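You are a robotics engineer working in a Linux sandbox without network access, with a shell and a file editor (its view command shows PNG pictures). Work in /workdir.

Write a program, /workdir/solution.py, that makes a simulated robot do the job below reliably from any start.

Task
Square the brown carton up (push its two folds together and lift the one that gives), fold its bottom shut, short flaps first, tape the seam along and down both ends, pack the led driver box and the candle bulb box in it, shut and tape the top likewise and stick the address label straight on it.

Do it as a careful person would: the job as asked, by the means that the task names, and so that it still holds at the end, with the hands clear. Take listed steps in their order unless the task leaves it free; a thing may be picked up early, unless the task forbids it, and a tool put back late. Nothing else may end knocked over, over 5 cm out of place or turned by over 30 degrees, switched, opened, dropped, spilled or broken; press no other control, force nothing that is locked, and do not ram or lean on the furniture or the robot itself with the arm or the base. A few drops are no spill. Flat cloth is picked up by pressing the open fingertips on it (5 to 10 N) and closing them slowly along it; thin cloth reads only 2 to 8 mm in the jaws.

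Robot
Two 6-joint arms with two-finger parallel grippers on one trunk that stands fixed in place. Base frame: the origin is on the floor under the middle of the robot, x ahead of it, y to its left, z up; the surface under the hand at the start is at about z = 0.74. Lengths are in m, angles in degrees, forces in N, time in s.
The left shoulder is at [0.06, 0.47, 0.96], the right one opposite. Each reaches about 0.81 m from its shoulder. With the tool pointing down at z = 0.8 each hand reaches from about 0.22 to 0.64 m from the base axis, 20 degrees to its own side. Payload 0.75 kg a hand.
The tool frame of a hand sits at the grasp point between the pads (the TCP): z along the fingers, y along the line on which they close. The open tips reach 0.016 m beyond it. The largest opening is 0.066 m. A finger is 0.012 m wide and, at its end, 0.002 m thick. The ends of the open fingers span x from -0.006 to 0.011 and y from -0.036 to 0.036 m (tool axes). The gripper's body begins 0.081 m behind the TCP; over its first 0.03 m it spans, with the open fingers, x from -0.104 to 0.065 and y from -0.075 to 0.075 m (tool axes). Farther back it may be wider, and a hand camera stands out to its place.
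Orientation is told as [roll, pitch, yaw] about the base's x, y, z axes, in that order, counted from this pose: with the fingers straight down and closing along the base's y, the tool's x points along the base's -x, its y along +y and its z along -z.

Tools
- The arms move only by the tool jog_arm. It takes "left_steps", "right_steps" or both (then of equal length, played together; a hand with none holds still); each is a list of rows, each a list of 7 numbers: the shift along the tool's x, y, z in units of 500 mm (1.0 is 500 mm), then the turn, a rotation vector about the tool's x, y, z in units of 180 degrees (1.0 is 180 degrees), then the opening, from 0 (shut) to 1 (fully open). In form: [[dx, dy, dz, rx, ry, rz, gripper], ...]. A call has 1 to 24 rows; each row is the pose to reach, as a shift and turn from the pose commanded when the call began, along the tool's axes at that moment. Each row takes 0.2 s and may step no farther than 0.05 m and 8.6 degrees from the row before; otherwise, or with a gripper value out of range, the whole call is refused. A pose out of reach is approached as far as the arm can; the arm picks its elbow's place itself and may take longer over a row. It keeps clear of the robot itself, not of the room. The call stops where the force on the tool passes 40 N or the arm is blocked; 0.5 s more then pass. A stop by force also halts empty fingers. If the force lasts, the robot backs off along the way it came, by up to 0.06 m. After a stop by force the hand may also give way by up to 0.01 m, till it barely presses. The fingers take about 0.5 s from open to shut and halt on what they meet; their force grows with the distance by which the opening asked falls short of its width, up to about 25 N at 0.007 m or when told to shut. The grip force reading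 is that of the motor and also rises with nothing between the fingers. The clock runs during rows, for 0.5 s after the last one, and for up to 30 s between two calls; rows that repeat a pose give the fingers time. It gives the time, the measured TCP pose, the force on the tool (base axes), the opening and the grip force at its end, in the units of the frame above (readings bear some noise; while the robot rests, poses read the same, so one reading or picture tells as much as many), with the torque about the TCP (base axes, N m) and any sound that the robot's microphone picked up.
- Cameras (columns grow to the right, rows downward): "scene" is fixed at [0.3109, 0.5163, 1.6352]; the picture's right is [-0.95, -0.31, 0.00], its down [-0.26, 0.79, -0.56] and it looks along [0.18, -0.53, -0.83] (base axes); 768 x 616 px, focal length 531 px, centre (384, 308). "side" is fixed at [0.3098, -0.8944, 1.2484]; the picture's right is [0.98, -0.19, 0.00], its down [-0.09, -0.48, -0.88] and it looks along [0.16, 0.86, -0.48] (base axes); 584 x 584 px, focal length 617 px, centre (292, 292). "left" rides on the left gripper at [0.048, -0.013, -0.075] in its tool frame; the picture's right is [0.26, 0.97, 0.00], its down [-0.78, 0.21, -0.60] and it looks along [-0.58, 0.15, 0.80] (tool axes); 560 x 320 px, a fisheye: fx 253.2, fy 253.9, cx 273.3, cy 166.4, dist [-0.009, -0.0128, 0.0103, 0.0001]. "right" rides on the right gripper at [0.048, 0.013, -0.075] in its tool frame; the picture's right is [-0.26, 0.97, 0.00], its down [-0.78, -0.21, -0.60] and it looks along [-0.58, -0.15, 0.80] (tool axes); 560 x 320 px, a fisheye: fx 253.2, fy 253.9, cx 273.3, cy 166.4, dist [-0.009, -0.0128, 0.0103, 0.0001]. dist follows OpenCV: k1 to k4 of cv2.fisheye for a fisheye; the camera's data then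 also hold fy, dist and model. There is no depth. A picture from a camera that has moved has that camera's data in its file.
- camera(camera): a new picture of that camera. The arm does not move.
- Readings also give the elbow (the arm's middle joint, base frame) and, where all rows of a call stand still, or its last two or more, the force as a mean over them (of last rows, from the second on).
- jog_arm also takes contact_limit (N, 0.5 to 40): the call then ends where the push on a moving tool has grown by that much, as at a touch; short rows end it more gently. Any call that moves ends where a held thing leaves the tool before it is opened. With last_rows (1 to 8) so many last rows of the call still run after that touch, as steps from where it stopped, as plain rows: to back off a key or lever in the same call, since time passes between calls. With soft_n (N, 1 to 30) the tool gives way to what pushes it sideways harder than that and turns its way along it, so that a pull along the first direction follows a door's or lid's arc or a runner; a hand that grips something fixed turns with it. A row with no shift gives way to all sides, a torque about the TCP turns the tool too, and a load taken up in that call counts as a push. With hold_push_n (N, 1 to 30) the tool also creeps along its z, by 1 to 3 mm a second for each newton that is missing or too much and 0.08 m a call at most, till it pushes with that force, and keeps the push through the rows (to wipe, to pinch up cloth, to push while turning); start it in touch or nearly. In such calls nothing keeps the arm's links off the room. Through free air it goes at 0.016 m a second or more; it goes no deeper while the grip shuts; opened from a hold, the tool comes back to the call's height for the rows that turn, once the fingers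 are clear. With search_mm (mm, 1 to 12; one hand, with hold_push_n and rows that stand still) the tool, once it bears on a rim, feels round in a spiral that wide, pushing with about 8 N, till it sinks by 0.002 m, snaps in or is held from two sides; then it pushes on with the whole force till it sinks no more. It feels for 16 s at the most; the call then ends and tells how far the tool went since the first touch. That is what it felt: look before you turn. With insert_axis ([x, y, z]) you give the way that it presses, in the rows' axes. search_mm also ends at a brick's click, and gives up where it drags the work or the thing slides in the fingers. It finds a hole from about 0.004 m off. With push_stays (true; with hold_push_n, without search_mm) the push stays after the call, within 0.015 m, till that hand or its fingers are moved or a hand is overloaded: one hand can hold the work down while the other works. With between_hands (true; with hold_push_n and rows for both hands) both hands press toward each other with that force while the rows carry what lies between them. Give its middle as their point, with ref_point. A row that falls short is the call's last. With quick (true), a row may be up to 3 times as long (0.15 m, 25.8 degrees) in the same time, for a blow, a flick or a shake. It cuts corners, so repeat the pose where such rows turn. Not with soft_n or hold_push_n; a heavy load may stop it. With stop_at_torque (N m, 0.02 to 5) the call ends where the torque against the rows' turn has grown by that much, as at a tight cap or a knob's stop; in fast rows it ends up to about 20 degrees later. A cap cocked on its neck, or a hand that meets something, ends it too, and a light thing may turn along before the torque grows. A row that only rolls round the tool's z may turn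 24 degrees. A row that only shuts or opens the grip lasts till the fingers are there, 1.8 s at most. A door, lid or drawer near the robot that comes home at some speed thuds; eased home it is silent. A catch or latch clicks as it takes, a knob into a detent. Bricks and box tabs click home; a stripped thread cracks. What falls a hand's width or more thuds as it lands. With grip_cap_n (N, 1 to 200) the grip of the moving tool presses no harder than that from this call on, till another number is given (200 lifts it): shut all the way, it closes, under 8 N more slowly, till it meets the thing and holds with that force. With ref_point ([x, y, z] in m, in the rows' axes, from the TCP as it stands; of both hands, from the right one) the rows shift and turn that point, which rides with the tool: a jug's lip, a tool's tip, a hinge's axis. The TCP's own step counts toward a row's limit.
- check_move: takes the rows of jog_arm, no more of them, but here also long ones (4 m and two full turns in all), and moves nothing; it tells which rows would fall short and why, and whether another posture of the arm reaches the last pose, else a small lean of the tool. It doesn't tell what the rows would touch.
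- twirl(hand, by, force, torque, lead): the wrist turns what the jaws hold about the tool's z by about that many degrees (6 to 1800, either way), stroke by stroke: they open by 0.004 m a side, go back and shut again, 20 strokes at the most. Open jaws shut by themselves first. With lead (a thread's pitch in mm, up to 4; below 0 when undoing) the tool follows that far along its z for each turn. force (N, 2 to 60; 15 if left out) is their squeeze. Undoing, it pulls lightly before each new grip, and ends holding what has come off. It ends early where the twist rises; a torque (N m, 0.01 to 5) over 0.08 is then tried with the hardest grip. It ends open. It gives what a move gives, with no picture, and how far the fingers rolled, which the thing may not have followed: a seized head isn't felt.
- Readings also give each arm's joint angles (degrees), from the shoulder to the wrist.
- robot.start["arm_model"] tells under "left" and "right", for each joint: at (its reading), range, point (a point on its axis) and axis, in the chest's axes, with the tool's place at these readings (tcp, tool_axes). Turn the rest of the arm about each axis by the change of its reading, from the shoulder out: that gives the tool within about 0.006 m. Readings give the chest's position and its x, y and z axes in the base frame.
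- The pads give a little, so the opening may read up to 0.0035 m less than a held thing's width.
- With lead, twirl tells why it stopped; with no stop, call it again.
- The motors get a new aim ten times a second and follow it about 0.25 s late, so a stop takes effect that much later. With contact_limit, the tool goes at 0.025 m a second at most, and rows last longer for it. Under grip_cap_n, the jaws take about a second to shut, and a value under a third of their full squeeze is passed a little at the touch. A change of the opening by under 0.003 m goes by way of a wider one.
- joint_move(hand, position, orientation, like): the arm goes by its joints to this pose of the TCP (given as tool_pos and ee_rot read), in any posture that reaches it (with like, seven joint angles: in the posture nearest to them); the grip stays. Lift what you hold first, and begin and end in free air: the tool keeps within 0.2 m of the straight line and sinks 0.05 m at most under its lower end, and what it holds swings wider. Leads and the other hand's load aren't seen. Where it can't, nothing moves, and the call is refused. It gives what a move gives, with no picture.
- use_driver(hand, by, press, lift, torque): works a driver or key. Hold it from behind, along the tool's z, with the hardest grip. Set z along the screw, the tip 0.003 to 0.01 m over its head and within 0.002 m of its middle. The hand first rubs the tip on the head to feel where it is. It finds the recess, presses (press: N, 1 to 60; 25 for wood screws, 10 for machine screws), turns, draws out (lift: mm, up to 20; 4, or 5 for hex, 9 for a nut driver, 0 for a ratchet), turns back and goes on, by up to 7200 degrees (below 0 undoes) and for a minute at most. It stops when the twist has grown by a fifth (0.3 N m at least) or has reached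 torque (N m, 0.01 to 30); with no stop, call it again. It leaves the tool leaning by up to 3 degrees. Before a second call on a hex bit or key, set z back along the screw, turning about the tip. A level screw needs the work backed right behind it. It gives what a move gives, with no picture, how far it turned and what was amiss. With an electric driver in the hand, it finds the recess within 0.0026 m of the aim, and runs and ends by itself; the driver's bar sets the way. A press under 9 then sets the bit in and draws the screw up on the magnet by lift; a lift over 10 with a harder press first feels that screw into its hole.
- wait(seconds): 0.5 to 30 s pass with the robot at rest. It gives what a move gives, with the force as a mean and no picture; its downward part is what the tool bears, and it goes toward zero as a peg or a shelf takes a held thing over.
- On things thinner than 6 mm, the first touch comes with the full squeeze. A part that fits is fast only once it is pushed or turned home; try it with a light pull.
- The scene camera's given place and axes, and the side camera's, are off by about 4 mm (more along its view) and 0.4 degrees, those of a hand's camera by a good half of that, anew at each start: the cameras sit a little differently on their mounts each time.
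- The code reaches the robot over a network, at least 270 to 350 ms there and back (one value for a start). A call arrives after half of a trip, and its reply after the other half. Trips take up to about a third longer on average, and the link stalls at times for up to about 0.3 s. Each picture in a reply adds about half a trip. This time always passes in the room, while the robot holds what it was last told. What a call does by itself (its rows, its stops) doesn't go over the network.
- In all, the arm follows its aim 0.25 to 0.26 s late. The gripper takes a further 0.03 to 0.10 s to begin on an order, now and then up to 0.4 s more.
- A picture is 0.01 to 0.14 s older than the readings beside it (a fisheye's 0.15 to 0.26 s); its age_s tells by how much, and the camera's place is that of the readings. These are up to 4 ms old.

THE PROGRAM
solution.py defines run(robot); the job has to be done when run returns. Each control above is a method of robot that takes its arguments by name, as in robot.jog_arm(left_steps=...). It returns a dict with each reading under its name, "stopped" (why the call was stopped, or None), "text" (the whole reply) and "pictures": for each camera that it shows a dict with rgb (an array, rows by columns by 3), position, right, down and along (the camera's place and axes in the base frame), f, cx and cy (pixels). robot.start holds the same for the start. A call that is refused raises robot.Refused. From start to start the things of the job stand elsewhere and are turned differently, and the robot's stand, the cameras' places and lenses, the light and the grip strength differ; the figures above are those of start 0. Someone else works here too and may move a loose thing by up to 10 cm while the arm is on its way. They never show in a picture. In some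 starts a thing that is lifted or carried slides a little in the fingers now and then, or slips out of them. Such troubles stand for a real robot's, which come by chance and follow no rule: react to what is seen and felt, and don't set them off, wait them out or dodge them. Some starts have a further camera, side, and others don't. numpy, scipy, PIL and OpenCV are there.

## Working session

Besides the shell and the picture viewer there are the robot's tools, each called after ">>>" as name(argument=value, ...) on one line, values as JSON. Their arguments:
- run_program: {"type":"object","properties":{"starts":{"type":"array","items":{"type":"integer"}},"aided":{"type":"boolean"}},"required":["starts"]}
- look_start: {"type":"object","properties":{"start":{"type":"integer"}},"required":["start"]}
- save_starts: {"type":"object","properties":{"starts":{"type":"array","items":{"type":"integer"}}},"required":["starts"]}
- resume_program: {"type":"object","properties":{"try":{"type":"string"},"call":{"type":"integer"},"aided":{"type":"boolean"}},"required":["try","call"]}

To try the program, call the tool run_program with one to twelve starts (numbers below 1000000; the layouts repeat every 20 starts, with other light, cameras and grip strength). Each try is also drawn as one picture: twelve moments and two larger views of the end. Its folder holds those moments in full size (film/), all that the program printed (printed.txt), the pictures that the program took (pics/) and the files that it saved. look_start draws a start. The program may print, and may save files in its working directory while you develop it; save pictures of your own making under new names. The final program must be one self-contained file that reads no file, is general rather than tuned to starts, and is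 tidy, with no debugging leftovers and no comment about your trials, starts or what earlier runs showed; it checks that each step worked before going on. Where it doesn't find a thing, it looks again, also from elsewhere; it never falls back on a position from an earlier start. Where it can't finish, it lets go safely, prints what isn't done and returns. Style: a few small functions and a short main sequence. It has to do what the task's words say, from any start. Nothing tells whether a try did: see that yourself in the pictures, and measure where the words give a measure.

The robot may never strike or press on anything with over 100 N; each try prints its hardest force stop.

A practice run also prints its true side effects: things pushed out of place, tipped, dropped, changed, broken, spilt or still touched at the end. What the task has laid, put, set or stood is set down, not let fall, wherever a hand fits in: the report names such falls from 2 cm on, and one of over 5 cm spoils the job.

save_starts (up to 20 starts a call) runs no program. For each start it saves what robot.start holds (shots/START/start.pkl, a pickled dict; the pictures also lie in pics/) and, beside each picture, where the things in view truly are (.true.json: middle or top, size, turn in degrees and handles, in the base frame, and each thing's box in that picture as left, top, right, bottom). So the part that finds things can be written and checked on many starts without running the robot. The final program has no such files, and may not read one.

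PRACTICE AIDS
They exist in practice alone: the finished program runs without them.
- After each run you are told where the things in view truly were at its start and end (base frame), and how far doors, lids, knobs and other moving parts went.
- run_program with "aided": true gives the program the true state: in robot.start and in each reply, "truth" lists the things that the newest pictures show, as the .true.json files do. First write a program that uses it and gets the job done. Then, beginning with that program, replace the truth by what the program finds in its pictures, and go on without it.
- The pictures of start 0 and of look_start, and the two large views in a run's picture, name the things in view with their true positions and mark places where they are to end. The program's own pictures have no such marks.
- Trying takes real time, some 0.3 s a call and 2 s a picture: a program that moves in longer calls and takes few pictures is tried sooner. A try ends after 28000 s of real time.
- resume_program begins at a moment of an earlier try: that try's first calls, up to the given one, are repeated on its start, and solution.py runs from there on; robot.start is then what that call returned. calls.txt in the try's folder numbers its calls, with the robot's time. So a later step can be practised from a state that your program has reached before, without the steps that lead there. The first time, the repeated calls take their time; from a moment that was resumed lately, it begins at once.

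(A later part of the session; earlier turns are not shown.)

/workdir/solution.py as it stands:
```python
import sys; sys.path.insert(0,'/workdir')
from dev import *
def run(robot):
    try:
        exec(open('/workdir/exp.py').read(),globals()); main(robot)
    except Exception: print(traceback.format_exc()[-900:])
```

```bash
cd /workdir && cat src/d_tape.py src/f_label.py
```

```text
# ---------------------------------------------------------------- taping

# In the gun's own axes (x from the handle to the head, z along the roll's axle), from its middle.
ROLLER, GUN_GRASP = vec(0.141, -0.050, 0), vec(-0.045, -0.017, -0.021)
ROLLER_RADIUS = 0.0125

# The gun in the jaws: where the fingertips are on it, their angle to its handle, and how far
# the roller's push pries it round between them.
Hold = namedtuple("Hold", "tip pivot pry")


def in_hand(arm, pose):
    """The gun's origin and axes from the fingertips' x and z on it in mm, the pivot, the pry and its twist."""
    tip, axes = arm.measured()
    gun = axes @ rot(Z, pose[4]) @ facing(X, pose[2]).T @ rot(Z, pose[3])
    return tip - gun @ vec(pose[0] / 1000, GUN_GRASP[1], 0.029 + pose[1] / 1000), gun


def check_hold(rig):
    """Brings the hold on the gun up to date from a picture of it."""
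    arm, hold = rig.right, rig.hold
    expect(0.015 < arm.width < 0.035, "the tape gun is not in the jaws")
    shape = GUN._replace(parts=lambda *angles: GUN.parts(), angles=(0, 0), spread=(4, 3), place=partial(in_hand, arm))
    pictures = [photograph(rig, arm)]
    pose, fit = max((refine(pictures, shape, vec(*1000 * hold.tip[::2], hold.pivot + more, 0, 0), (), (24, 16, 10, 6, 4))
                     for more in (-9, 0, 9)), key=lambda result: result[1])
    if fit > 0.45:
        rig.hold = hold = hold._replace(tip=vec(pose[0] / 1000, GUN_GRASP[1], pose[1] / 1000), pivot=pose[2])
    axes = facing(X, hold.pivot)
    arm.contact, arm.load = axes.T @ (ROLLER - hold.tip), (axes.T @ (0.02 * X - hold.tip), 3.0)


def gun_aim(rig, roller, way, slope, force=NONE):
    """The hand for the roller at a point, with the handle rising at that slope along the tape's way."""
    tip, pivot, pry = rig.hold
    x, y = -way * cos(slope) - Z * sin(slope), -way * sin(slope) + Z * cos(slope)
    for skew in range(16):
        gun = rot(y, skew) @ np.c_[x, y, np.cross(x, y)]
        aim = Aim(roller + gun @ (tip - ROLLER), gun @ rot(Z, -pry) @ facing(X, pivot), 0, force)
        if rig.right.stretch(aim.tip, aim.axes) < REACH:
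            break
    return aim


def feel_pry(rig, point, normal):
    """Reckons the pry from where the hand is, given that the roller bears on a face."""
    tip, axes = rig.right.measured()
    gap = lambda pry: (tip + axes @ facing(X, rig.hold.pivot).T @ rot(Z, pry) @ (ROLLER - rig.hold.tip) - point) @ normal
    options = np.clip(rig.hold.pry + np.arange(-3, 3.1, 0.5), -8, 10)
    rig.hold = rig.hold._replace(pry=min(options, key=lambda pry: abs(gap(pry) - ROLLER_RADIUS)))


def roll(rig, edge, way, pry, *strokes, step=0.007, **options):
    """Takes the roller through strokes: how far along and above an edge it is, the slope, and its push and lift."""
    rig.hold = rig.hold if pry is None else rig.hold._replace(pry=pry)
    rig.go(rig.right, *[gun_aim(rig, edge + along * way + up * Z, way, slope, push * way + lift * Z)
                        for along, up, slope, push, lift in strokes], step=step, **options)


def gun_grasp(arm, gun, along=GUN_GRASP[0]):
    """The open hand round the gun's handle, flatter if it is far and turned if the wrist would be at its stop."""
    tip = gun.centre + rot(Z, yaw_of(gun.u)) @ vec(along, *GUN_GRASP[1:])
    pitch = np.interp(arm.stretch(tip, facing(gun.u, 62)), (0.545, 0.575), (62, 53))
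    for yaw in (0, 3, -3, 6, -6, 9, -9, 12, -12):
        aim = Aim(tip, facing(rot(Z, yaw) @ gun.u, pitch), 0.8)
        if all(abs(arm.postures(*pose[:2])[0][5]) < HIGH[5] - 4 for pose in (aim, *over_gun(arm, aim))):
            break
    return aim


def over_gun(arm, grasp):
    """The way from where the gun is gripped up and back toward the shoulder."""
    back = unit(at_height(arm.shoulder - grasp.tip, 0))
    return [grasp._replace(tip=grasp.tip + out * back + up * Z) for out, up in ((0, 0.09), (0.02, 0.16), (0.1, 0.28))]


def grip_gun(rig):
    """Grips the tape gun by its handle."""
    arm, gun = rig.right, find_gun(rig)
    grasp = gun_grasp(arm, gun)
    rig.approach(arm, *over_gun(arm, grasp)[1::-1], then=[grasp], hold=1)
    gun = confirm(rig, arm, GUN, gun)
    grasp = gun_grasp(arm, gun)
    rig.go(arm, grasp._replace(tip=grasp.tip - 0.045 * grasp.axes[:, 2]), grasp, step=0.012, hold=1)
    rig.go(arm, Aim(grip=0), hold=5, grip_cap_n=15)
    expect(0.015 < arm.width < 0.03, "the tape gun is not in the jaws")
    rig.home, rig.put_back = rig.home or gun, return_gun


def lift_gun(rig):
    """Lifts the gun in a light grip, so that its head sinks till its handle lies well between the fingers.

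    The outstretched arm cannot bear it, so a far gun is first drawn nearer with its head on the table.
    """
    arm, grasp = rig.right, rig.right.aim()
    out = at_height(grasp.tip - arm.shoulder, 0)
    near = grasp._replace(tip=grasp.tip - max(norm(out) - 0.575, 0) * unit(out))
    rig.hold, arm.load = Hold(GUN_GRASP + 0.006 * Z, 38, 0), (vec(0.035, 0, 0.055), 3.0)
    rig.go(arm, raised(grasp, 0.018), raised(near, 0.035), *over_gun(arm, near), step=0.014, hold=2)
    rig.go(arm, Aim(grip=0), hold=2, grip_cap_n=200)
    check_hold(rig)


def return_gun(rig):
    """Lays the tape gun where it was."""
    arm = rig.right
    grasp = gun_grasp(arm, rig.home, rig.hold.tip[0] - 0.002)._replace(grip=0)
    rig.approach(arm, *over_gun(arm, grasp)[::-1], step=0.02)
    arm.contact, arm.load = NONE, (NONE, 0.0)
    rig.go(arm, raised(grasp, 0.004), step=0.008, hold=1)
    rig.go(arm, Aim(grip=0.8), hold=2)
    rig.home = rig.put_back = None
    rig.shift(arm, 0.01 * Z - 0.06 * grasp.axes[:, 2], step=0.015)
    rig.shift(arm, 0.12 * Z)


def hold_seam(rig, carton):
    """Shuts both long flaps, and keeps them shut with the left fingers astride the seam, toward its near end."""
    u, left = carton.u, left_of(carton.u)
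    shut = on_long(carton._replace(centre=carton.centre + 0.04 * u - 0.025 * left), 1, 90, press=1.4)
    spot = Aim(carton.centre - 0.053 * u + 0.008 * Z, facing(rot(Z, -14) @ u, 55), 1)
    over = spot._replace(tip=spot.tip + 0.007 * left)
    rig.approach_both((raised(over, 0.09), raised(shut, 0.09)), (raised(over, 0.06), raised(shut, 0.045)))
    rig.go(rig.right, shut, step=0.008, hold=1)
    rig.go(rig.left, raised(over, 0.03), spot._replace(grip=0.85, force=-16 * Z), step=0.008, hold=1)
    rig.shift(rig.right, 0.1 * Z - 0.03 * left)
    expect(rig.left.measured()[0][2] < spot.tip[2] + 0.006, "the long flaps do not shut")


def hold_beside_seam(rig, carton):
    """Moves the left hand out of the gun's way, to press on the left flap alone."""
    inward = -left_of(carton.u)
    spot = Aim(carton.centre - 0.05 * inward + 0.008 * Z, lean(inward, 52, left_of(inward)), 0.7)
    aside = spot._replace(tip=spot.tip - 0.06 * inward + 0.03 * Z)
    rig.shift(rig.left, 0.014 * Z)
    rig.go(rig.left, Aim(rig.left.aim().tip - 0.1 * inward), aside, raised(spot, 0.015), raised(spot, 0.004))
    rig.go(rig.left, spot._replace(force=-16 * Z), hold=1)


def roll_up_far_wall(rig, edge, way, push):
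    """Sticks the tape's end on the far wall and rolls it up to the edge; tells whether tape ran."""
    rig.hold = rig.hold._replace(pry=0)
    rig.approach(rig.right, *[gun_aim(rig, edge - 0.025 * way + up * Z, way, 68) for up in (0.07, 0.03)],
                 then=[gun_aim(rig, edge + 0.2 * way, way, 45)], step=0.015)
    check_hold(rig)
    roll(rig, edge, way, 0, (-0.025, 0, 74, 0, 0), (-0.022, -0.041, 76, 0, 0), step=0.012)
    roll(rig, edge, way, 2, (-ROLLER_RADIUS, -0.041, 76, push, 0), hold=1)
    rig.heard = ""
    for up in (-0.042, -0.026, -0.006):
        feel_pry(rig, edge, -way)
        roll(rig, edge, way, None, (-ROLLER_RADIUS, up, 76, push, 1))
    roll(rig, edge, way, 0.5 * rig.hold.pry, (-0.014, 0.008, 74, 1.5, 0))
    return "rip" in rig.heard


def roll_along(rig, edge, way, *spots):
    """Rolls the tape along the top, to so far from the far edge."""
    rig.heard = ""
    for along in spots:
        roll(rig, edge, way, None, (along, ROLLER_RADIUS, np.interp(along, (0, 0.2), (58, 44)), 1.5, -6), step=0.01)
        feel_pry(rig, edge, Z)
    expect("rip" in rig.heard and "snap" not in rig.heard, "the tape has torn off on the top")


def roll_down_near_wall(rig, edge, way):
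    """Takes the roller round the near edge, and rolls the tape down the wall."""
    give = max(rig.hold.pry, 2)
    roll(rig, edge, way, 0.5 * give, (-0.014, 0.014, 42, 0.5, -2))
    roll(rig, edge, way, 0, (-0.008, 0.022, 38, 0, 0), (0.02, 0.016, 32, 0, 0))
    roll(rig, edge, way, -0.35 * give, (0.025, 0, 27, 0, 0), (0.022, -0.012, 26, 0, 0))
    roll(rig, edge, way, -0.7 * give, (ROLLER_RADIUS, -0.012, 26, -5, 0), hold=1)
    rig.heard = ""
    for up in (-0.01, -0.027, -0.044):
        feel_pry(rig, edge, way)
        roll(rig, edge, way, None, (ROLLER_RADIUS, up, 26, -5.5, 0))
    expect("rip" in rig.heard and "snap" not in rig.heard, "the tape does not run down the near wall")


def cut_tape(rig, edge, way):
    """Tips the blade against the near wall till the tape snaps, and takes the gun away."""
    for slope in range(40, 65, 4):
        feel_pry(rig, edge, way)
        roll(rig, edge, way, None, (ROLLER_RADIUS, -0.042, slope, -3.5, 0), turn=3, hold=1)
        if "snap" in rig.heard:
            break
    roll(rig, edge, way, None, (0.03, -0.035, 52, 0, 0), (0.03, 0.04, 54, 0, 0), step=0.015)


def lay_tape(rig, carton):
    """Runs the gun up the far wall, along the seam and down the near wall."""
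    way = -carton.u
    far, near = [carton.centre + s * 0.1037 * way + 0.0037 * Z for s in (-1, 1)]
    expect(any(roll_up_far_wall(rig, far, way, push) for push in (5, 6.5, 8)), "the tape does not stick")
    roll(rig, far, way, 0, (-0.014, 0.022, 70, 0, 0), (0, 0.028, 64, 0, 0), (0.01, 0.022, 60, 0, 0))
    roll(rig, far, way, 1.5, (0.01, 0.014, 58, 0, -3))
    roll_along(rig, far, way, 0.014, 0.05)
    hold_beside_seam(rig, carton)
    check_hold(rig)
    roll_along(rig, far, way, 0.1, 0.15, 0.183)
    roll_down_near_wall(rig, near, way)
    cut_tape(rig, near, way)


def lift_clear(rig):
    """Takes what the right hand carries up and off to the right, if it is near the carton."""
    arm = rig.right
    tip, axes = arm.aim()[:2]
    lowest = tip + axes @ arm.contact
    if norm(at_height(lowest, TABLE) - rig.places[FLAT.name]) < 0.2:
        rig.shift(arm, max(INVERTED + 0.08 - lowest[2], 0) * Z, step=0.015)
        rig.shift(arm, vec(-0.03, -0.08, 0))


def tape_seam(rig, height):
    """Tapes the upper seam, from down the far wall to down the near one."""
    carton = find_carton(rig, height, HALF_SHUT)
    hold_seam(rig, carton)
    grip_gun(rig)
    lift_gun(rig)
    lay_tape(rig, carton)
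    lift_clear(rig)
    rig.shift(rig.left, 0.02 * Z, step=0.008)
    rig.shift(rig.left, 0.05 * Z + 0.12 * left_of(carton.u))
    return_gun(rig)


def tint(pictures, points, across):
    """By how much the colour is deeper at each point than beside it, in the picture that shows it best."""
    def depth(picture, offsets):
        return np.median([sample(picture.hsv[1], picture.project(points + offset * across)) for offset in offsets], 0)
    return np.max([(depth(picture, (-0.012, -0.006, 0.006, 0.012)) - depth(picture, (-0.05, -0.042, 0.042, 0.05)))
                   * sample(picture.free, picture.project(points)) for picture in pictures], 0)


def check_tape(rig, height):
    """Sees that tape runs all along the seam and down both ends."""
    expect(rig.home is None, "the tape gun is not back in its place")
    centre, u, _, pictures = find_carton(rig, height, SHUT)
    rig.swing({rig.left: [viewpoint(rig.left, centre - 0.06 * u, 35, 42, 0.46, 0)],
               rig.right: [viewpoint(rig.right, centre + 0.09 * u, 115, 38, 0.44, 0)]})
    ends = [photograph(rig, arm) for arm in rig.arms]
    seam = centre + 0.004 * Z + np.linspace(-0.09, 0.09, 10)[:, None] * u
    legs = [centre + s * 0.104 * u - np.linspace(0.012, 0.036, 4)[:, None] * Z for s in (-1, 1)]
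    tints = [tint(pictures + ends, seam, left_of(u)), *[tint([end], leg, left_of(u)) for end, leg in zip(ends, legs)]]
    expect(np.concatenate(tints).min() > 0.05, "some of the tape is missing")


# ---------------------------------------------------------------- labelling

def pinch(toward, pitch):
    """Hand axes with one finger above the other, pitched below a level direction, the camera on the left."""
    return lean(toward, 90 - pitch, Z)


def take_label(rig):
    """Peels the label off the feeder by the end that stands out; returns its angle to the fingers."""
    arm, label = rig.right, find_label(rig)
    along = left_of(label.u)
    toward = heading(np.clip(yaw_of(along), -14, 40))
    grasp = Aim(label.centre - 0.044 * along - 0.003 * Z, pinch(toward, 24), 0.45)
    back = grasp._replace(tip=grasp.tip - 0.035 * toward)
    rig.approach(arm, raised(back, 0.1), back)
    rig.go(arm, grasp, step=0.01, hold=1)
    rig.go(arm, Aim(grip=0), hold=3)
    expect(arm.width < 0.003, "the jaws caught the feeder")
    peel = ((0, 0.013, 30), (0.004, 0.028, 35), (0.01, 0.048, 35), (0.008, 0.073, 30), (-0.03, 0.13, 20))
    rig.go(arm, *[Aim(grasp.tip + on * along + up * Z, pinch(toward, pitch)) for on, up, pitch in peel], step=0.008)
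    return yaw_of(along) - yaw_of(toward)


def dab(carton, along, grip, force=0.0, up=0.0):
    """The left fingertips on the carton's top, so far along the seam and astride it."""
    return Aim(carton.centre + along * carton.u + (0.005 + up) * Z, lean(-carton.u, 12, left_of(carton.u)), grip, -force * Z)


def lay_label(rig, carton, angle):
    """Lays the label on the carton from its far end, and presses it down."""
    u, top = carton.u, carton.centre + 0.0037 * Z
    toward = rot(Z, -angle) @ u
    swing = lambda slope: Aim(top + 0.057 * u + 0.101 * (Z * sin(slope) - u * cos(slope)),
                              pinch(toward, np.interp(slope, [4, 35], [24, 20])), 0)
    rig.approach(rig.right, raised(swing(35), 0.07), raised(swing(35), 0.02), then=[swing(4)])
    rig.go(rig.right, *map(swing, (35, 25, 15, 8, 4)), step=0.005, hold=1)
    rig.approach(rig.left, dab(carton, 0.015, 0.6, up=0.08), dab(carton, 0.015, 0.6, up=0.01))
    rig.go(rig.left, dab(carton, 0.015, 0.6, 8), hold=1)
    rig.go(rig.right, Aim(rig.right.aim().tip + 0.003 * Z, grip=0.1), hold=2)
    rig.shift(rig.right, -0.04 * toward + 0.002 * Z, step=0.006)
    rig.shift(rig.right, -0.04 * toward + 0.08 * Z - 0.08 * left_of(u))
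    for along, grip in product((0.045, 0.015, -0.015, -0.045), (0.85, 0.3)):
        rig.go(rig.left, Aim(rig.left.aim().tip + 0.012 * Z, force=NONE), dab(carton, along, grip, up=0.012), hold=1)
        rig.go(rig.left, dab(carton, along, grip, 8), hold=1)
    rig.shift(rig.left, 0.1 * Z)


def turn_for_label(rig):
    move_carton(rig, find_carton(rig, UPRIGHT, SHUT), vec(work_place(rig)[0][0], 0.12, TABLE), heading(22))


def stick_label(rig):
    """Takes the label from the feeder to the carton's top."""
    carton = find_carton(rig, UPRIGHT, SHUT)
    lay_label(rig, carton, take_label(rig))


def check_label(rig):
    """Sees that the label lies straight on the carton's top."""
    centre, u, _, pictures = find_carton(rig, UPRIGHT, SHUT)
    start = climb(pictures, STUCK_LABEL, vec(*1000 * centre[:2], yaw_of(u)), (6, 3, 1.5))[1]
    pose, fit = refine(pictures, STUCK_LABEL, start)
    expect(fit > 0.4 and norm(spot_of(pose, UPRIGHT) - centre) < 0.035, "the label is not on the carton")
    expect(abs(pose[2] - yaw_of(u)) < 7, "the label is askew")
```

```bash
cd /workdir && cat src/e_pack.py; cat exp.py; cat dev.py; cat ev.sh tl.sh
```

```text
# ---------------------------------------------------------------- turning over and packing

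BOX_GRIP = 12


def turn_over(rig):
    """Lifts the carton by its long walls and stands it on its taped bottom."""
    carton = find_carton(rig, INVERTED, SHUT)
    place, u = work_place(rig)
    centre, start, end = carton.centre - 0.0505 * Z, -left_of(carton.u), -left_of(u)
    first = lambda height, half, pitch, force: clamp(centre + height * Z, start, half, -pitch, 198, force)
    last = lambda height, half, pitch, force: clamp(place + height * Z, end, half, pitch, 18, force)
    carry = [first(0.07, 0.074, 5, 9)]
    carry += [clamp(place + 0.2 * Z, end, 0.074, 0, roll, 9) for roll in range(168, 17, -30)]
    carry += [last(0.13, 0.074, 20, 9), last(0.07, 0.074, 38, 9)]
    rig.approach_both(first(0.1, 0.12, 18, 0), first(0, 0.105, 18, 0), then=carry)
    rig.both(first(0, 0.074, 18, 9), step=0.01, hold=2)
    check_clamp(rig, 0.147)
    rig.both(*carry, step=0.02, turn=5)
    rig.both(last(0.052, 0.074, 38, 9), step=0.006, hold=1)
    rig.both(last(0.056, 0.1, 38, 0), step=0.01)
    rig.both(last(0.1, 0.13, 30, 0), last(0.24, 0.16, 30, 0))


def inside_long(carton, s, angle, gap=0.004, press=1.0):
    """Shut fingers on the inner face of the long flap on its side s, which is bent out by that angle."""
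    inward = s * left_of(carton.u)
    up, push = Z * cos(angle) - inward * sin(angle), -inward * cos(angle) - Z * sin(angle)
    axes = facing(inward, 60) if s < 0 else lean(inward, 30, -inward)
    return Aim(carton.centre - 0.07 * inward + 0.052 * up - gap * push, axes, 0,
               press * 0.12 * (0.42 * angle + 5) * push)


def spread_longs(rig):
    """Bends both long flaps outward to make room for the hand."""
    carton = find_carton(rig, UPRIGHT, OPEN)
    ready = pair(lambda s: inside_long(carton, s, 0, 0.024, 0))
    bend = [pair(lambda s: inside_long(carton, s, a)) for a in range(10, 71, 15)]
    rig.approach_both(raised_pair(ready, 0.07), ready, then=bend)
    rig.both(*bend, step=0.012, hold=1)
    rig.both(pair(lambda s: inside_long(carton, s, 30, 0.015, 0)), raised_pair(ready, 0.07))


def box_aim(arm, box):
    """The open hand round the long sides of a box."""
    aims = [within_reach(arm, Aim(at_height(box.centre, TABLE + 0.018), facing(s * box.u, 90), 1)) for s in (1, -1)]
    return min(aims, key=lambda aim: abs(arm.postures(aim.tip, aim.axes)[0][5] + 60))


def pick_box(rig, shape, box, height):
    """Lifts a box so high with the right hand; returns the aim at which it was gripped."""
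    arm, grasp = rig.right, box_aim(rig.right, box)
    back = lambda by: grasp._replace(tip=grasp.tip - by * grasp.axes[:, 2])
    rig.approach(arm, raised(back(0.06), 0.1), back(0.06), hold=1)
    grasp = grasp._replace(tip=at_height(confirm(rig, arm, shape, box).centre, grasp.tip[2]))
    rig.go(arm, back(0.035), grasp, step=0.012, hold=1, contact_limit=25)
    rig.go(arm, Aim(grip=0), hold=5, grip_cap_n=BOX_GRIP)
    expect(0.034 < arm.width < 0.058, f"the {shape.name} is not in the jaws")
    arm.load, rig.put_back = (NONE, 1.5), partial(set_down, aim=grasp._replace(grip=0))
    rig.shift(arm, height * Z)
    return grasp._replace(grip=0)


def set_down(rig, aim):
    """Sets the box in the right hand on the table."""
    rig.approach(rig.right, raised(aim, 0.11), raised(aim, 0.02))
    rig.go(rig.right, aim, step=0.008, hold=1)
    let_go(rig, rig.right)


def parking_place(rig, other):
    """A place for a box on the right, clear of the work and of the other box."""
    line = lambda centre, u: centre + np.linspace(-0.05, 0.05, 5)[:, None] * u
    places = [vec(max(rig.edge + 0.05, 0.32) + x, y, other.centre[2]) for y in (-0.385, -0.46, -0.55) for x in (0, 0.045, 0.095)]
    gap = lambda place: np.linalg.norm(line(place, Y)[:, None] - line(*other), axis=2).min()
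    return max(places, key=lambda place: min(gap(place), 0.088))


def park_box(rig, shape):
    """Moves a box aside if it lies where the hands will work on the carton."""
    for _ in range(4):
        box = find_box(rig, shape)
        if box.centre[1] + 0.068 * abs(box.u[1]) + 0.025 * abs(box.u[0]) < -0.28:
            return
        other = find_box(rig, BOXES[1 - BOXES.index(shape)])
        grasp, goal = pick_box(rig, shape, box, 0.11), box_aim(rig.right, Thing(parking_place(rig, other), Y))
        set_down(rig, Aim(goal.tip, rot(Z, yaw_of(goal.axes[:, 1]) - yaw_of(grasp.axes[:, 1])) @ grasp.axes, 0))
        rig.places[shape.name] = goal.tip
    raise Trouble(f"the {shape.name} does not stay out of the way")


def let_go(rig, arm):
    arm.load, rig.put_back = (NONE, 0.0), None
    rig.go(arm, Aim(grip=0.9), hold=2, grip_cap_n=200)
    rig.shift(arm, 0.07 * Z, step=0.015)
    rig.shift(arm, 0.11 * Z)


def lower_box(rig, carton, side):
    """Sets the box in the right hand down in the carton, against its far end and on one side."""
    arm, u = rig.right, carton.u
    spot = at_height(carton.centre + side * 0.034 * left_of(u), TABLE + 0.039)
    axes = rot(u, side * 13) @ facing(u, 90)
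    over, *down = [within_reach(arm, Aim(spot + along * u + height * Z, axes, 0))
                   for along, height in ((0.01, 0.2), (0.01, 0.09), (0.015, 0.03), (0.03, 0.012), (0.03, 0))]
    rig.swing({arm: [over, *down]})
    rig.go(arm, *down, step=0.012, hold=1)
    let_go(rig, arm)


def pack_box(rig, shape):
    """Puts a box in the carton, the first on its right side and the second on its left."""
    carton = find_carton(rig, UPRIGHT, SPREAD)
    pick_box(rig, shape, find_box(rig, shape), 0.23)
    lower_box(rig, carton, -1 if shape is BOXES[0] else 1)


def check_packed(rig, shape):
    """Sees that a box's colour shows in the carton from above."""
    carton = find_carton(rig, UPRIGHT, SPREAD)
    inside = at_height(carton.centre, TABLE + 0.047)
    rest(rig, rig.left)
    picture, = look(rig, [rig.right], inside, (70, 82, 0.46, 0))
    floor = inside + np.moveaxis(np.mgrid[-0.09:0.091:0.005, -0.06:0.061:0.005, :1], 0, 3) @ rot(Z, yaw_of(carton.u)).T
    share = np.mean(sample(picture.evidence(*shape.parts()), picture.project(floor)) > 0.9)
    expect(share > 0.06, f"the {shape.name} is not in the carton")


def move_carton(rig, carton, place, u):
    """Takes the standing carton by its long walls to a place on the table, its seam along u."""
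    hold = lambda spot, axis, up, half, force: clamp(at_height(spot, carton.centre[2] - 0.035 + up), -left_of(axis),
                                                     half, -29, 192, force)
    carry = [hold(carton.centre, carton.u, 0.008, 0.074, 9), hold(place, u, 0.008, 0.074, 9), hold(place, u, 0, 0.074, 9)]
    rig.approach_both(hold(carton.centre, carton.u, 0.13, 0.12, 0), hold(carton.centre, carton.u, 0, 0.1, 0), then=carry)
    rig.both(hold(carton.centre, carton.u, 0, 0.074, 9), step=0.01, hold=2)
    check_clamp(rig, 0.147)
    rig.both(*carry, step=0.012, turn=3, hold=1)
    rig.both(hold(place, u, 0, 0.1, 0), step=0.01)
    rig.both(hold(place, u, 0.15, 0.13, 0))


def turn_for_taping(rig):
    """Moves the carton to where the gun reaches all of it and keeps off the label."""
    place, u = taping_place(rig)
    if norm(at_height(find_label(rig).centre, TABLE) - place - 0.14 * u) < 0.11:
        place, u = place + vec(-0.005, 0.05, 0), rot(Z, 5) @ u
    move_carton(rig, find_carton(rig, UPRIGHT, HALF_SHUT), place, u)


def on_far_short(carton, angle, out=0.006, press=1.0):
    """The right hand's shut fingers on the far short flap, ever nearer its hinge, so as to weigh the carton down."""
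    u, radius = carton.u, np.interp(angle, [30, 100], [0.05, 0.026])
    up, push = Z * cos(angle) - u * sin(angle), -u * cos(angle) - Z * sin(angle)
    return Aim(carton.centre + 0.102 * u - 0.0037 * Z + radius * up - out * push,
               rot(u, 12) @ facing(-u, np.interp(angle, [0, 90], [85, 65])), 0,
               press * 0.0068 * (0.42 * angle + 5) / radius * push)


def fold_top_shorts(rig, carton):
    """Folds the short flaps in. The near one is creased; the boxes hinder that at the far one, which stays held."""
    aside = carton._replace(centre=carton.centre - 0.022 * left_of(carton.u))
    ready = straddle(aside, -1, -0.04, 0.048, 25), on_far_short(aside, 0, 0.035, 0)
    rig.approach_both(raised_pair(ready, 0.06), ready)
    rig.both(*[(on_short(aside, -1, a), on_far_short(aside, a)) for a in range(0, 91, 15)], step=0.012)
    rig.both((deep(aside, -1, 1, -2 * carton.u - 3.5 * Z), on_far_short(aside, 102, 0.003)), step=0.008, hold=1)
    rig.go(rig.left, deep(aside, -1, 0), hold=3)
    expect(0.002 < rig.left.width < 0.012, "the near short flap is not pinched")
    rig.go(rig.left, deep(aside, -1), hold=1)
    rig.go(rig.left, straddle(aside, -1, 0.025, 0.01, 0), step=0.015)
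    rig.shift(rig.left, 0.085 * Z)


def gather_longs(rig, carton):
    """Bends the spread long flaps back up, both at once, so that the carton stays where it is."""
    ready = pair(lambda s: on_long(carton, s, -35, 0.025, 0))
    over = [raised(aim, 0.08)._replace(grip=0.7) for aim in pair(lambda s: on_long(carton, s, -35, 0.04, 0))]
    bend = [pair(lambda s: on_long(carton, s, a, radius=0.06)) for a in (-30, -15, 0, 15)]
    rig.approach_both(over, ready, then=bend)
    rig.both(*bend, step=0.012, hold=1)
    rig.both(pair(lambda s: on_long(carton, s, -15, 0.025, 0)), over)


def fold_long(rig, arm, carton):
    """Folds the long flap on that hand's side and stays on it; sliding toward the hinge keeps the carton down."""
    s = -arm.side
    ready = on_long(carton, s, -20, 0.03, 0, 0.062)
    rig.approach(arm, raised(ready, 0.08), ready)
    rig.go(arm, *[on_long(carton, s, a, radius=np.interp(a, (-15, 60), (0.063, 0.044))) for a in range(-15, 91, 15)],
           step=0.012)
    rig.go(arm, Aim(force=-12 * Z))


def fold_top(rig):
    """Folds the top flaps, the short ones first, and creases them so that they stay half shut."""
    gather_longs(rig, find_carton(rig, UPRIGHT, SPREAD))
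    carton = find_carton(rig, UPRIGHT, OPEN)
    near, far = [carton._replace(centre=carton.centre + along * carton.u) for along in (-0.035, 0.02)]
    fold_top_shorts(rig, carton)
    fold_long(rig, rig.left, near)
    rig.shift(rig.right, 0.1 * Z - 0.02 * left_of(carton.u))
    fold_long(rig, rig.right, far)
    rig.both((on_long(near, -1, 40, 0.015, 0), on_long(far, 1, 40, 0.015, 0)),
             raised_pair((on_long(near, -1, 0, 0.025, 0), on_long(far, 1, 0, 0.025, 0)), 0.06))
def main(robot):
    rig=start(robot); HELD[0]=('hold',)
    steps(rig)
"""development harness: logging, state pickles, truth stubs"""
import sys,os,glob,pickle,traceback,json,time
import numpy as np
np.set_printoptions(precision=4,suppress=True,linewidth=170)
def load(parts=None):
    import types
    m=types.ModuleType('prog'); sys.modules['prog']=m
    for f in sorted(glob.glob('/workdir/src/*.py')): exec(compile(open(f).read(),os.path.basename(f),'exec'),m.__dict__)
    return m
P=load(); from prog import *
OFFS={10:{'left':vec(0.1,0.2,-0.8,-1.0,2.0,-3.4),'right':vec(0.6,0.5,-0.3,-2.4,0.2,-0.5)},
      11:{'left':vec(1.6,0.1,-0.2,-3.4,-0.7,2.6),'right':vec(-0.9,0.2,-0.3,2.2,1.1,0.4)}}
mm=lambda v:'['+' '.join('%d'%round(x*1000) for x in v)+']'
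def note(rig,r):
    rig.tr={t['name']:t for t in r.get('truth',[])}; rig.truth.update(rig.tr); rig.last={k:v for k,v in r.items() if k not in('pictures','truth')} if 'left_ee_rot' in r else rig.last
def save(rig):
    r=rig.robot; rig.robot=None; pickle.dump(rig,open(f'state_{rig.n}.pkl','wb')); rig.robot=r
_call=Rig.call
def call(rig,name,**k):
    if rig.n>rig.saved: pass
    r=_call(rig,name,**k); rig.n+=1; note(rig,r)
    if r.get('stopped'): print('  STOPPED',rig.n,name,r['stopped'][:130])
    if name=='joint_move': print('  anchor',rig.n,k['hand'])
    for l in r['text'].split('\n'):
        if not l.startswith(('time','left_','right_','chest','taken','stops so far','stopped in','left joints allow','right joints allow')): print('  >>',rig.n,l[:170])
    return r
Rig.call=call
def saving(f):
    def g(rig,*a,**k):
        try: return f(rig,*a,**k)
        finally:
            save(rig)
            if VERBOSE[0] and f.__name__=='play': report(rig,([s.name for s in traceback.extract_stack() if s.filename[1]=='_' and s.name not in('move','go','both','shift','approach','approach_both','attempt')]or[''])[-1][:11])
    return g
VERBOSE=[0]
Rig.play=saving(Rig.play); Rig.anchor=saving(Rig.anchor)
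def true_hold(rig):
    g=rig.tr.get('blue tape gun')
    if not g: return
    p,R=rig.right.measured(); c=R.T@(vec(*g['centre'])-p); d=c-R.T@(vec(*g['handles'][0])-p)
    piv=np.degrees(np.arctan2(d[0],d[2])); pry=np.degrees(np.arcsin(-d[1]/norm(d)))-10.8
    G=(rot(Z,-pry)@facing(X,piv)).T
    return -G.T@c,piv,pry,R@G,p+R@(c+G@ROLLER)
def rel(rig,p):
    if not hasattr(rig,'ref'): return p
    e,w=rig.ref; return vec((p-e)@w,(p-e)@left_of(w),(p-e)[2])
def report(rig,tag=''):
    s=f'[{rig.n}] {tag}'
    for a in rig.arms[rig.right.load[1]>0:]:
        p,R=a.measured(); t=f" {a.name[0].upper()}{mm(p)} e{mm(p-a.aim().tip)}"+(' w%.1f'%(a.width*1e3) if a.grip==0 and a.width>0.001 else '')
        if t!=rig.shown.get(a.name): s+=t
        rig.shown[a.name]=t
    T=rig.tr; c=T.get('brown carton')
    t=(f" c{mm(c['centre'])} y{c.get('yaw',999):.0f} t{c.get('tilt')}" if c else '')+' '+' '.join(''.join(w[0] for w in k.split()[2:4])+'%.0f'%v['now'] for k,v in sorted(T.items()) if 'now' in v and 'carton' in k and abs(v['now'])>2 and 'back wall' not in k and 'right wall' not in k)
    if t!=rig.shown.get('c'): s+=t
    rig.shown['c']=t
    if rig.right.load[1] and true_hold(rig):
        tip,piv,pry,G,ro=true_hold(rig)
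        s+=f" piv{piv:.0f} pry{pry:.1f} al{-np.degrees(np.arctan2(G[2,0],G[2,1])):.0f} roller{mm(rel(rig,ro))} tip{mm(tip)}"
    print(s)
def held_report(rig,tag=''):
    if HELD[0] and tag.startswith(HELD[0]) and tag[0]!='h' and 'rgb' in (p:=rig.call('camera',camera='right')['pictures']['right']) and true_hold(rig):
        pickle.dump(dict(pic=p,hold=true_hold(rig),reading=rig.right.reading,width=rig.right.width),open(f'held_{rig.n}.pkl','wb'))
    if VERBOSE[0] or HELD[0] and tag.startswith(HELD[0]): report(rig,tag)
HELD=[0]
_ch=P.check_hold
def check_hold(rig):
    _ch(rig); report(rig,'hold %s %.0f'%(mm(rig.hold.tip),rig.hold.pivot))
P.check_hold=check_hold
_fc=P.find_carton
def find_carton(rig,*a):
    c=_fc(rig,*a)
    if c.flaps!=a[1]: print('    flaps',c.flaps,'not',a[1])
    return c
P.find_carton=find_carton
_ex=P.expect
def expect(ok,msg):
    f=sys._getframe(1); L=f.f_locals; n=f.f_code.co_name
    if n=='check_tape' and 'tints' in L: print('    tints',*[mm(t/10) for t in L['tints']])
    if n=='check_packed': print('    share %.2f'%L['share'])
    if n=='check_clamp': print('    gap %.0f'%(1000*(L['gap']-L['width'])))
    if n=='check_label' and 'askew' not in msg: print('    label fit %.2f'%L['fit'],mm(spot_of(L['pose'],UPRIGHT)-L['centre']),'%.1f'%(L['pose'][2]-yaw_of(L['u'])))
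    _ex(ok,msg)
P.expect=expect
def start(robot,state=None,offs=None,edge=0.25):
    sys.stdout=open('log.txt','w',buffering=1)
    if state: rig=pickle.load(open(state,'rb')); rig.robot=robot
    else:
        rig=Rig(robot); rig.n=0; rig.saved=0; rig.truth={}; rig.shown={}; 
        if offs:
            for a in rig.arms: a.errors[:6]=OFFS[offs][a.name]; a.restart()
    note(rig,robot.start); return rig
# ---- truth
def t_theta(T):
    for k in('left','right'):
        if f'brown carton {k} wall' in T: return T[f'brown carton {k} wall']['now']
    return 180-T['brown carton back wall']['now']
def flat_of(T):
    c=T['brown carton inside']; u=heading(c['yaw']); return Thing(at_height(c.get('centre') or c['top'],TABLE)+0.0445*left_of(u)+0.07*u,u)
def t_flat(rig):
    return flat_of(rig.truth)
def t_tube(rig):
    c=rig.truth['brown carton']; return Tube(at_height(c['centre'],TABLE),heading(c['yaw']),t_theta(rig.tr))
TCarton=namedtuple('TCarton','centre u skew shorts longs')
def t_carton(rig,height):
    T=rig.truth; end='bottom' if height>0.88 else 'top'; F={k:T[f'brown carton {k} {end} flap'] for k in('left','right','front','back')}
    p={k:vec(*f['pivot']) for k,f in F.items()}; c=np.mean(list(p.values()),0); u=unit(at_height(np.cross(p['front']-p['back'],Z),0))
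    a=vec(*F['front']['axis']); u=unit(at_height(p['left']-p['right'],0)); u=u*np.sign(u@vec(1,-1,0))
    sh=sorted(('left','right'),key=lambda k:p[k]@u); lo=sorted(('front','back'),key=lambda k:-p[k]@left_of(u))
    return TCarton(at_height(c,height),u,t_theta(T)-90,vec(*[F[k]['now'] for k in sh]),vec(*[F[k]['now'] for k in lo]))
def t_thing(rig,name):
    t=rig.truth[name]; return Thing(vec(*t['centre']),heading(t['yaw']))
# ---- logging of the real perception
_photo=P.photograph
def photograph(rig,arm):
    p=_photo(rig,arm); save(rig); return p
P.photograph=photograph
def truth_pose(rig,shape,n):
    T=rig.truth
    if shape is FLAT: t=flat_of(T); return vec(*t.centre[:2]*1e3,yaw_of(t.u))
    if shape.name=='carton' and n==4: c=T['brown carton']; return vec(*vec(*c['centre'][:2])*1e3,c['yaw'],t_theta(T))
    if shape.name=='carton':
        h=INVERTED if len(shape.parts(*shape.angles)['card'])==8 else UPRIGHT; t=t_carton(rig,h); return vec(*t.centre[:2]*1e3,yaw_of(t.u),t.skew,*t.shorts,*t.longs)
    t=T[{'tape gun':'blue tape gun'}.get(shape.name,shape.name)]; return vec(*vec(*t['centre'][:2])*1e3,t['yaw'])
def compare(rig,shape,pose):
    try: t=truth_pose(rig,shape,len(pose))
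    except Exception: return 'at %s'%pose.round().astype(int).tolist()
    e=pose[:3]-t[:3]; e[2]=wrap(e[2],180); return 'true %s err %s'%(t.round().astype(int).tolist(),e.round().astype(int).tolist())+(' ang %s'%pose[3:].round().astype(int).tolist() if len(pose)>3 else '')
RIG=[None]
_rec=P.recognise
def recognise(pictures,shape):
    pose,fit=_rec(pictures,shape)
    if RIG[0]: print(f'[{RIG[0].n}] see {shape.name[:6]} fit {fit:.2f}',compare(RIG[0],shape,pose))
    return pose,fit
P.recognise=recognise
_ref=P.refine
def refine(pictures,shape,pose,*a):
    pose,fit=_ref(pictures,shape,pose,*a); who=sys._getframe(1).f_code.co_name
    if RIG[0] and (who=='confirm' or who=='calibrate' and len(a[1])==4): print(f'[{RIG[0].n}] {who} fit {fit:.2f}',compare(RIG[0],shape,pose))
    return pose,fit
P.refine=refine
def steps(rig,first=0,last=99,tries=True):
    RIG[0]=rig
    for i,s in list(enumerate(P.STEPS))[first:last+1]:
        print(f'[{rig.n}] == {i} {s[0]}  t={rig.last.get("time",0):.0f}'); save(rig)
        if not P.attempt(rig,*s): print('FAILED',s[0]); return
    rest(rig,*rig.arms); print('DONE t=%.0f'%rig.last['time'])
def resume(robot,*runs):
    """the state of one of the runs that fits the moment resumed from"""
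    t=robot.start['time']; q=vec(*robot.start.get('right_joint angles',[0]*7)); best=[]
    for r in runs:
        for d in glob.glob(f'/workdir/runs/{r}*'):
            for l in open(d+'/calls.txt'):
                w=l.split(); f=f'{d}/state_{w[0]}.pkl'
                if w[0].isdigit() and abs(float(w[1])-t)<1.5 and os.path.exists(f): best.append((norm(vec(*pickle.load(open(f,'rb')).last['right_joint angles'])-q)+abs(float(w[1])-t),f))
    rig=start(robot,min(best)[1]); print('from',min(best)); RIG[0]=rig; return rig
#!/bin/bash
# ev.sh run : troubles per start
for d in runs/$1_start*; do echo "--- ${d##*start}: $(grep -E 'DONE|FAILED' $d/log.txt | tr '\n' ' ')"; awk '/== /{s=$3; n=$1} /^[a-z].*: |STOPPED|flaps \(|Error|out of reach/{print s" "last" "$0} /^\[/{last=$1}' $d/log.txt | sed 's/the commanded pose.*//; s/approached as far as the arm can: //; s/the arm can.t take that pose from this posture; //; s/  */ /g' | cut -c1-140 | head -${2:-14}; done
#!/bin/bash
# tl.sh run from-step lines : compact taping log
R=$(ls -d runs/$1* | tail -1); echo $R; awk -v s="== ${2:-0} " 'index($0,s){p=1} p' $R/log.txt | grep -v '  anchor' | sed 's/ c\[.*piv/ piv/; s/ R\[[^]]*\]//; s/the commanded pose.*//; s/ true / T/; s/, /,/g; s/0\.0/./g; s/  >> [0-9]* heard://; s/roller/ro/' | cut -c1-150 | head -${3:-60}
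```

```bash
cd /workdir && cp solution.py stub.py && ./ev.sh 088 12; grep -n "tints" runs/088_start24/log.txt runs/088_start25/log.txt; cat tp2.py; cat pic.py
```

```text
--- 22: DONE t=1493 
--- 24: FAILED tape the bottom 
8 [361] tape the bottom: some of the tape is missing
8 [462] tape the bottom: some of the tape is missing
8 [560] tape the bottom: some of the tape is missing
8 [662] tape the bottom: some of the tape is missing
--- 25: DONE t=1759 
15 [518] tape the top: some of the tape is missing
15 [534] flaps (90, 90) not (95, 48)
--- 26: DONE t=1590 
12 [373] pack the candle bulb box: the candle bulb box has moved
12 [383] pack the candle bulb box: the candle bulb box is not in the carton
--- 28: DONE t=1396 
9 [273] >> 283 right hand out of reach, row 1 (row 1: the arm would meet the robot's body; short by 0.02 m and 3.0 degrees)
9 [273] turn the carton over: the right hand fell short
13 [370] >> 375 left hand out of reach, row 3 (row 3: joint 4 at its end (1 is at the shoulder); short by 0.008 m and 3.0 degrees)
13 [370] >> 380 left hand out of reach, row 17 (row 17: short by 0.003 m and 3.0 degrees)
14 [399] >> 403 right hand out of reach, row 5 (row 5: the arm would meet the robot's body; short by 0.006 m and 0.0 degrees)
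15 [407] >> 408 right hand out of reach, row 8 (row 8: short by 0.009 m and 2.0 degrees)
--- 29: DONE t=1838 
5 [205] square it up and stand it bottom up: the carton is not between the hands
5 [240] square it up and stand it bottom up: the carton is not to be seen as it should be
12 [445] pack the candle bulb box: the candle bulb box has moved
12 [455] pack the candle bulb box: the candle bulb box is not in the carton
13 [501] >> 506 left hand out of reach, row 2 (row 2: joint 4 at its end (1 is at the shoulder); short by 0.008 m and 3.0 degrees)
13 [501] fold the top flaps: the near short flap is not pinched
13 [501] >> 515 left hand out of reach, row 1 (row 1: short by 0.006 m and 2.0 degrees)
13 [519] flaps (100, 0) not (95, 48)
13 [519] fold the top flaps: the flaps do not stand as they should
13 [528] flaps (50, 0) not (0, -35)
13 [537] flaps (100, 0) not (0, 0)
13 [537] >> 542 left hand out of reach, row 2 (row 2: joint 4 at its end (1 is at the shoulder); short by 0.008 m and 4.0 degrees)
--- 30: DONE t=1543 
2 [70] STOPPED 71 jog_arm stopped in row 6 (right hand): the force on the tool changed by as much as was asked; 
2 [70] make room at the candle bulb box: stopped in row 6 (right hand): the force on the tool changed by as much as was asked; 
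8 [314] flaps (95, 48) not (90, 90)
--- 31: DONE t=1401 
9 [293] >> 302 right hand out of reach, row 4 (row 4: the arm would meet the robot's body; short by 0.008 m and 1.0 degrees)
14 [410] >> 414 right hand out of reach, row 5 (row 5: the arm would meet the robot's body; short by 0.009 m and 0.0 degrees)
15 [418] >> 419 right hand out of reach, row 9 (row 9: short by 0.006 m and 1.0 degrees)
--- 32: DONE t=1914 
5 [225] square it up and stand it bottom up: the carton is not between the hands
5 [262] square it up and stand it bottom up: the carton is not to be seen as it should be
17 [642] stick the label on: the jaws caught the feeder
17 [657] stick the label on: the label is not on the carton
--- 33: DONE t=1453 
--- 34: FAILED tape the top 
1 [49] STOPPED 52 jog_arm stopped in row 5 (right hand): the held thing left the tool; 
1 [49] make room at the led driver box: stopped in row 5 (right hand): the held thing left the tool; 
15 [500] STOPPED 504 jog_arm stopped in row 3 (right hand): the held thing left the tool; 
15 [500] tape the top: stopped in row 3 (right hand): the held thing left the tool; 
15 [500] tape the top: the tape gun is not back in its place
15 [542] tape the top: the tape gun is not to be seen as it should be
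15 [542] tape the top: the tape gun is not back in its place
15 [578] tape the top: the tape gun is not to be seen as it should be
15 [578] tape the top: the tape gun is not back in its place
15 [614] tape the top: the tape gun is not to be seen as it should be
15 [614] tape the top: the tape gun is not back in its place
--- 38: DONE t=1499 
9 [302] >> 311 right hand out of reach, row 2 (row 2: the arm would meet the robot's body; short by 0.006 m and 0.0 degrees)
9 [302] >> 312 right hand out of reach, row 1 (row 1: the arm would meet the robot's body; short by 0.022 m and 3.0 degrees)
9 [302] turn the carton over: the right hand fell short
14 [426] >> 430 right hand out of reach, row 5 (row 5: the arm would meet the robot's body; short by 0.014 m and 0.0 degrees)
15 [434] >> 435 right hand out of reach, row 9 (row 9: short by 0.007 m and 1.0 degrees)
runs/088_start24/log.txt:81:    tints [34 34 35 35 35 36 36 35 35 45] [0 0 0 0] [26 25 24 25]
runs/088_start24/log.txt:107:    tints [34 34 35 34 35 35 36 35 35 46] [0 1 1 0] [27 25 25 24]
runs/088_start24/log.txt:131:    tints [34 34 35 35 35 35 36 35 35 46] [26 4 0 0] [23 23 21 21]
runs/088_start24/log.txt:157:    tints [33 34 35 34 35 36 36 35 35 45] [26 4 0 0] [23 22 21 21]
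runs/088_start25/log.txt:67:    tints [30 32 32 32 33 34 35 35 35 39] [39 37 38 37] [22 23 23 22]
runs/088_start25/log.txt:116:    tints [33 33 34 34 35 35 34 35 35 45] [5 0 0 0] [23 23 21 23]
runs/088_start25/log.txt:139:    tints [33 34 34 35 35 35 34 34 35 43] [34 32 32 30] [23 22 22 22]
import sys,glob,re,cv2,numpy as np,json
def inspect_pics(d):
    calls=[l.split() for l in open(d+'/calls.txt') if l[0].isdigit()]
    cams=[int(c[0]) for c in calls if c[3]=='camera']
    pics=sorted([f for f in glob.glob(d+'/pics/*.png') if not f.split('/')[-1].startswith('000')],key=lambda f:int(f.split('/')[-1].split('_')[0]))
    m=dict(zip(cams,pics)); out=[]
    for l in open(d+'/log.txt'):
        if '== 10 ' in l or '== 17 ' in l:
            n=int(l[1:l.index(']')]); out.append((n,m[n-1],m[n]))
    return out
if __name__=='__main__':
    rows=[]
    for r in sys.argv[1:]:
        d=glob.glob(f'runs/{r}')[0]; ims=[cv2.imread(f)[30:290,110:450] for n,a,b in inspect_pics(d) for f in (a,b)]
        ims+=[np.zeros((260,340,3),np.uint8)]*(4-len(ims)); rows.append(np.hstack(ims[:4]))
    cv2.imwrite('v/a.png',np.vstack(rows))
from dev import *
def picmap(d):
    calls=[l.split() for l in open(d+'/calls.txt') if l[0].isdigit()]
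    cams=[int(c[0]) for c in calls if c[3]=='camera']
    pics=sorted([f for f in glob.glob(d+'/pics/*.png') if not f.split('/')[-1].startswith('000')],key=lambda f:int(f.split('/')[-1].split('_')[0]))
    return dict(zip(cams,pics))
def state(d,n): return pickle.load(open(f'{d}/state_{n}.pkl','rb'))
def picture(d,n,m=None):
    f=(m or picmap(d))[n]; r=state(d,n); p=json.load(open(f[:-4]+'.json')); p['rgb']=cv2.imread(f)[...,::-1]
    for k in('position','right','down','along'): p[k]=vec(*p[k])
    return Picture(r.left if 'left' in f.split('/')[-1] else r.right,p)
def draw(p,shape,pose,col=(255,0,0)):
    im=np.uint8(p.rgb).copy()
    for faces in placed(shape,pose).values(): cv2.polylines(im,np.int32(p.project(AROUND@faces)),True,col,1)
    return im
def show(ims,cols=2):
    ims=list(ims); ims+=[np.zeros_like(ims[0])]*(-len(ims)%cols)
    cv2.imwrite('v/a.png',np.vstack([np.hstack(ims[i:i+cols]) for i in range(0,len(ims),cols)])[...,::-1])
```

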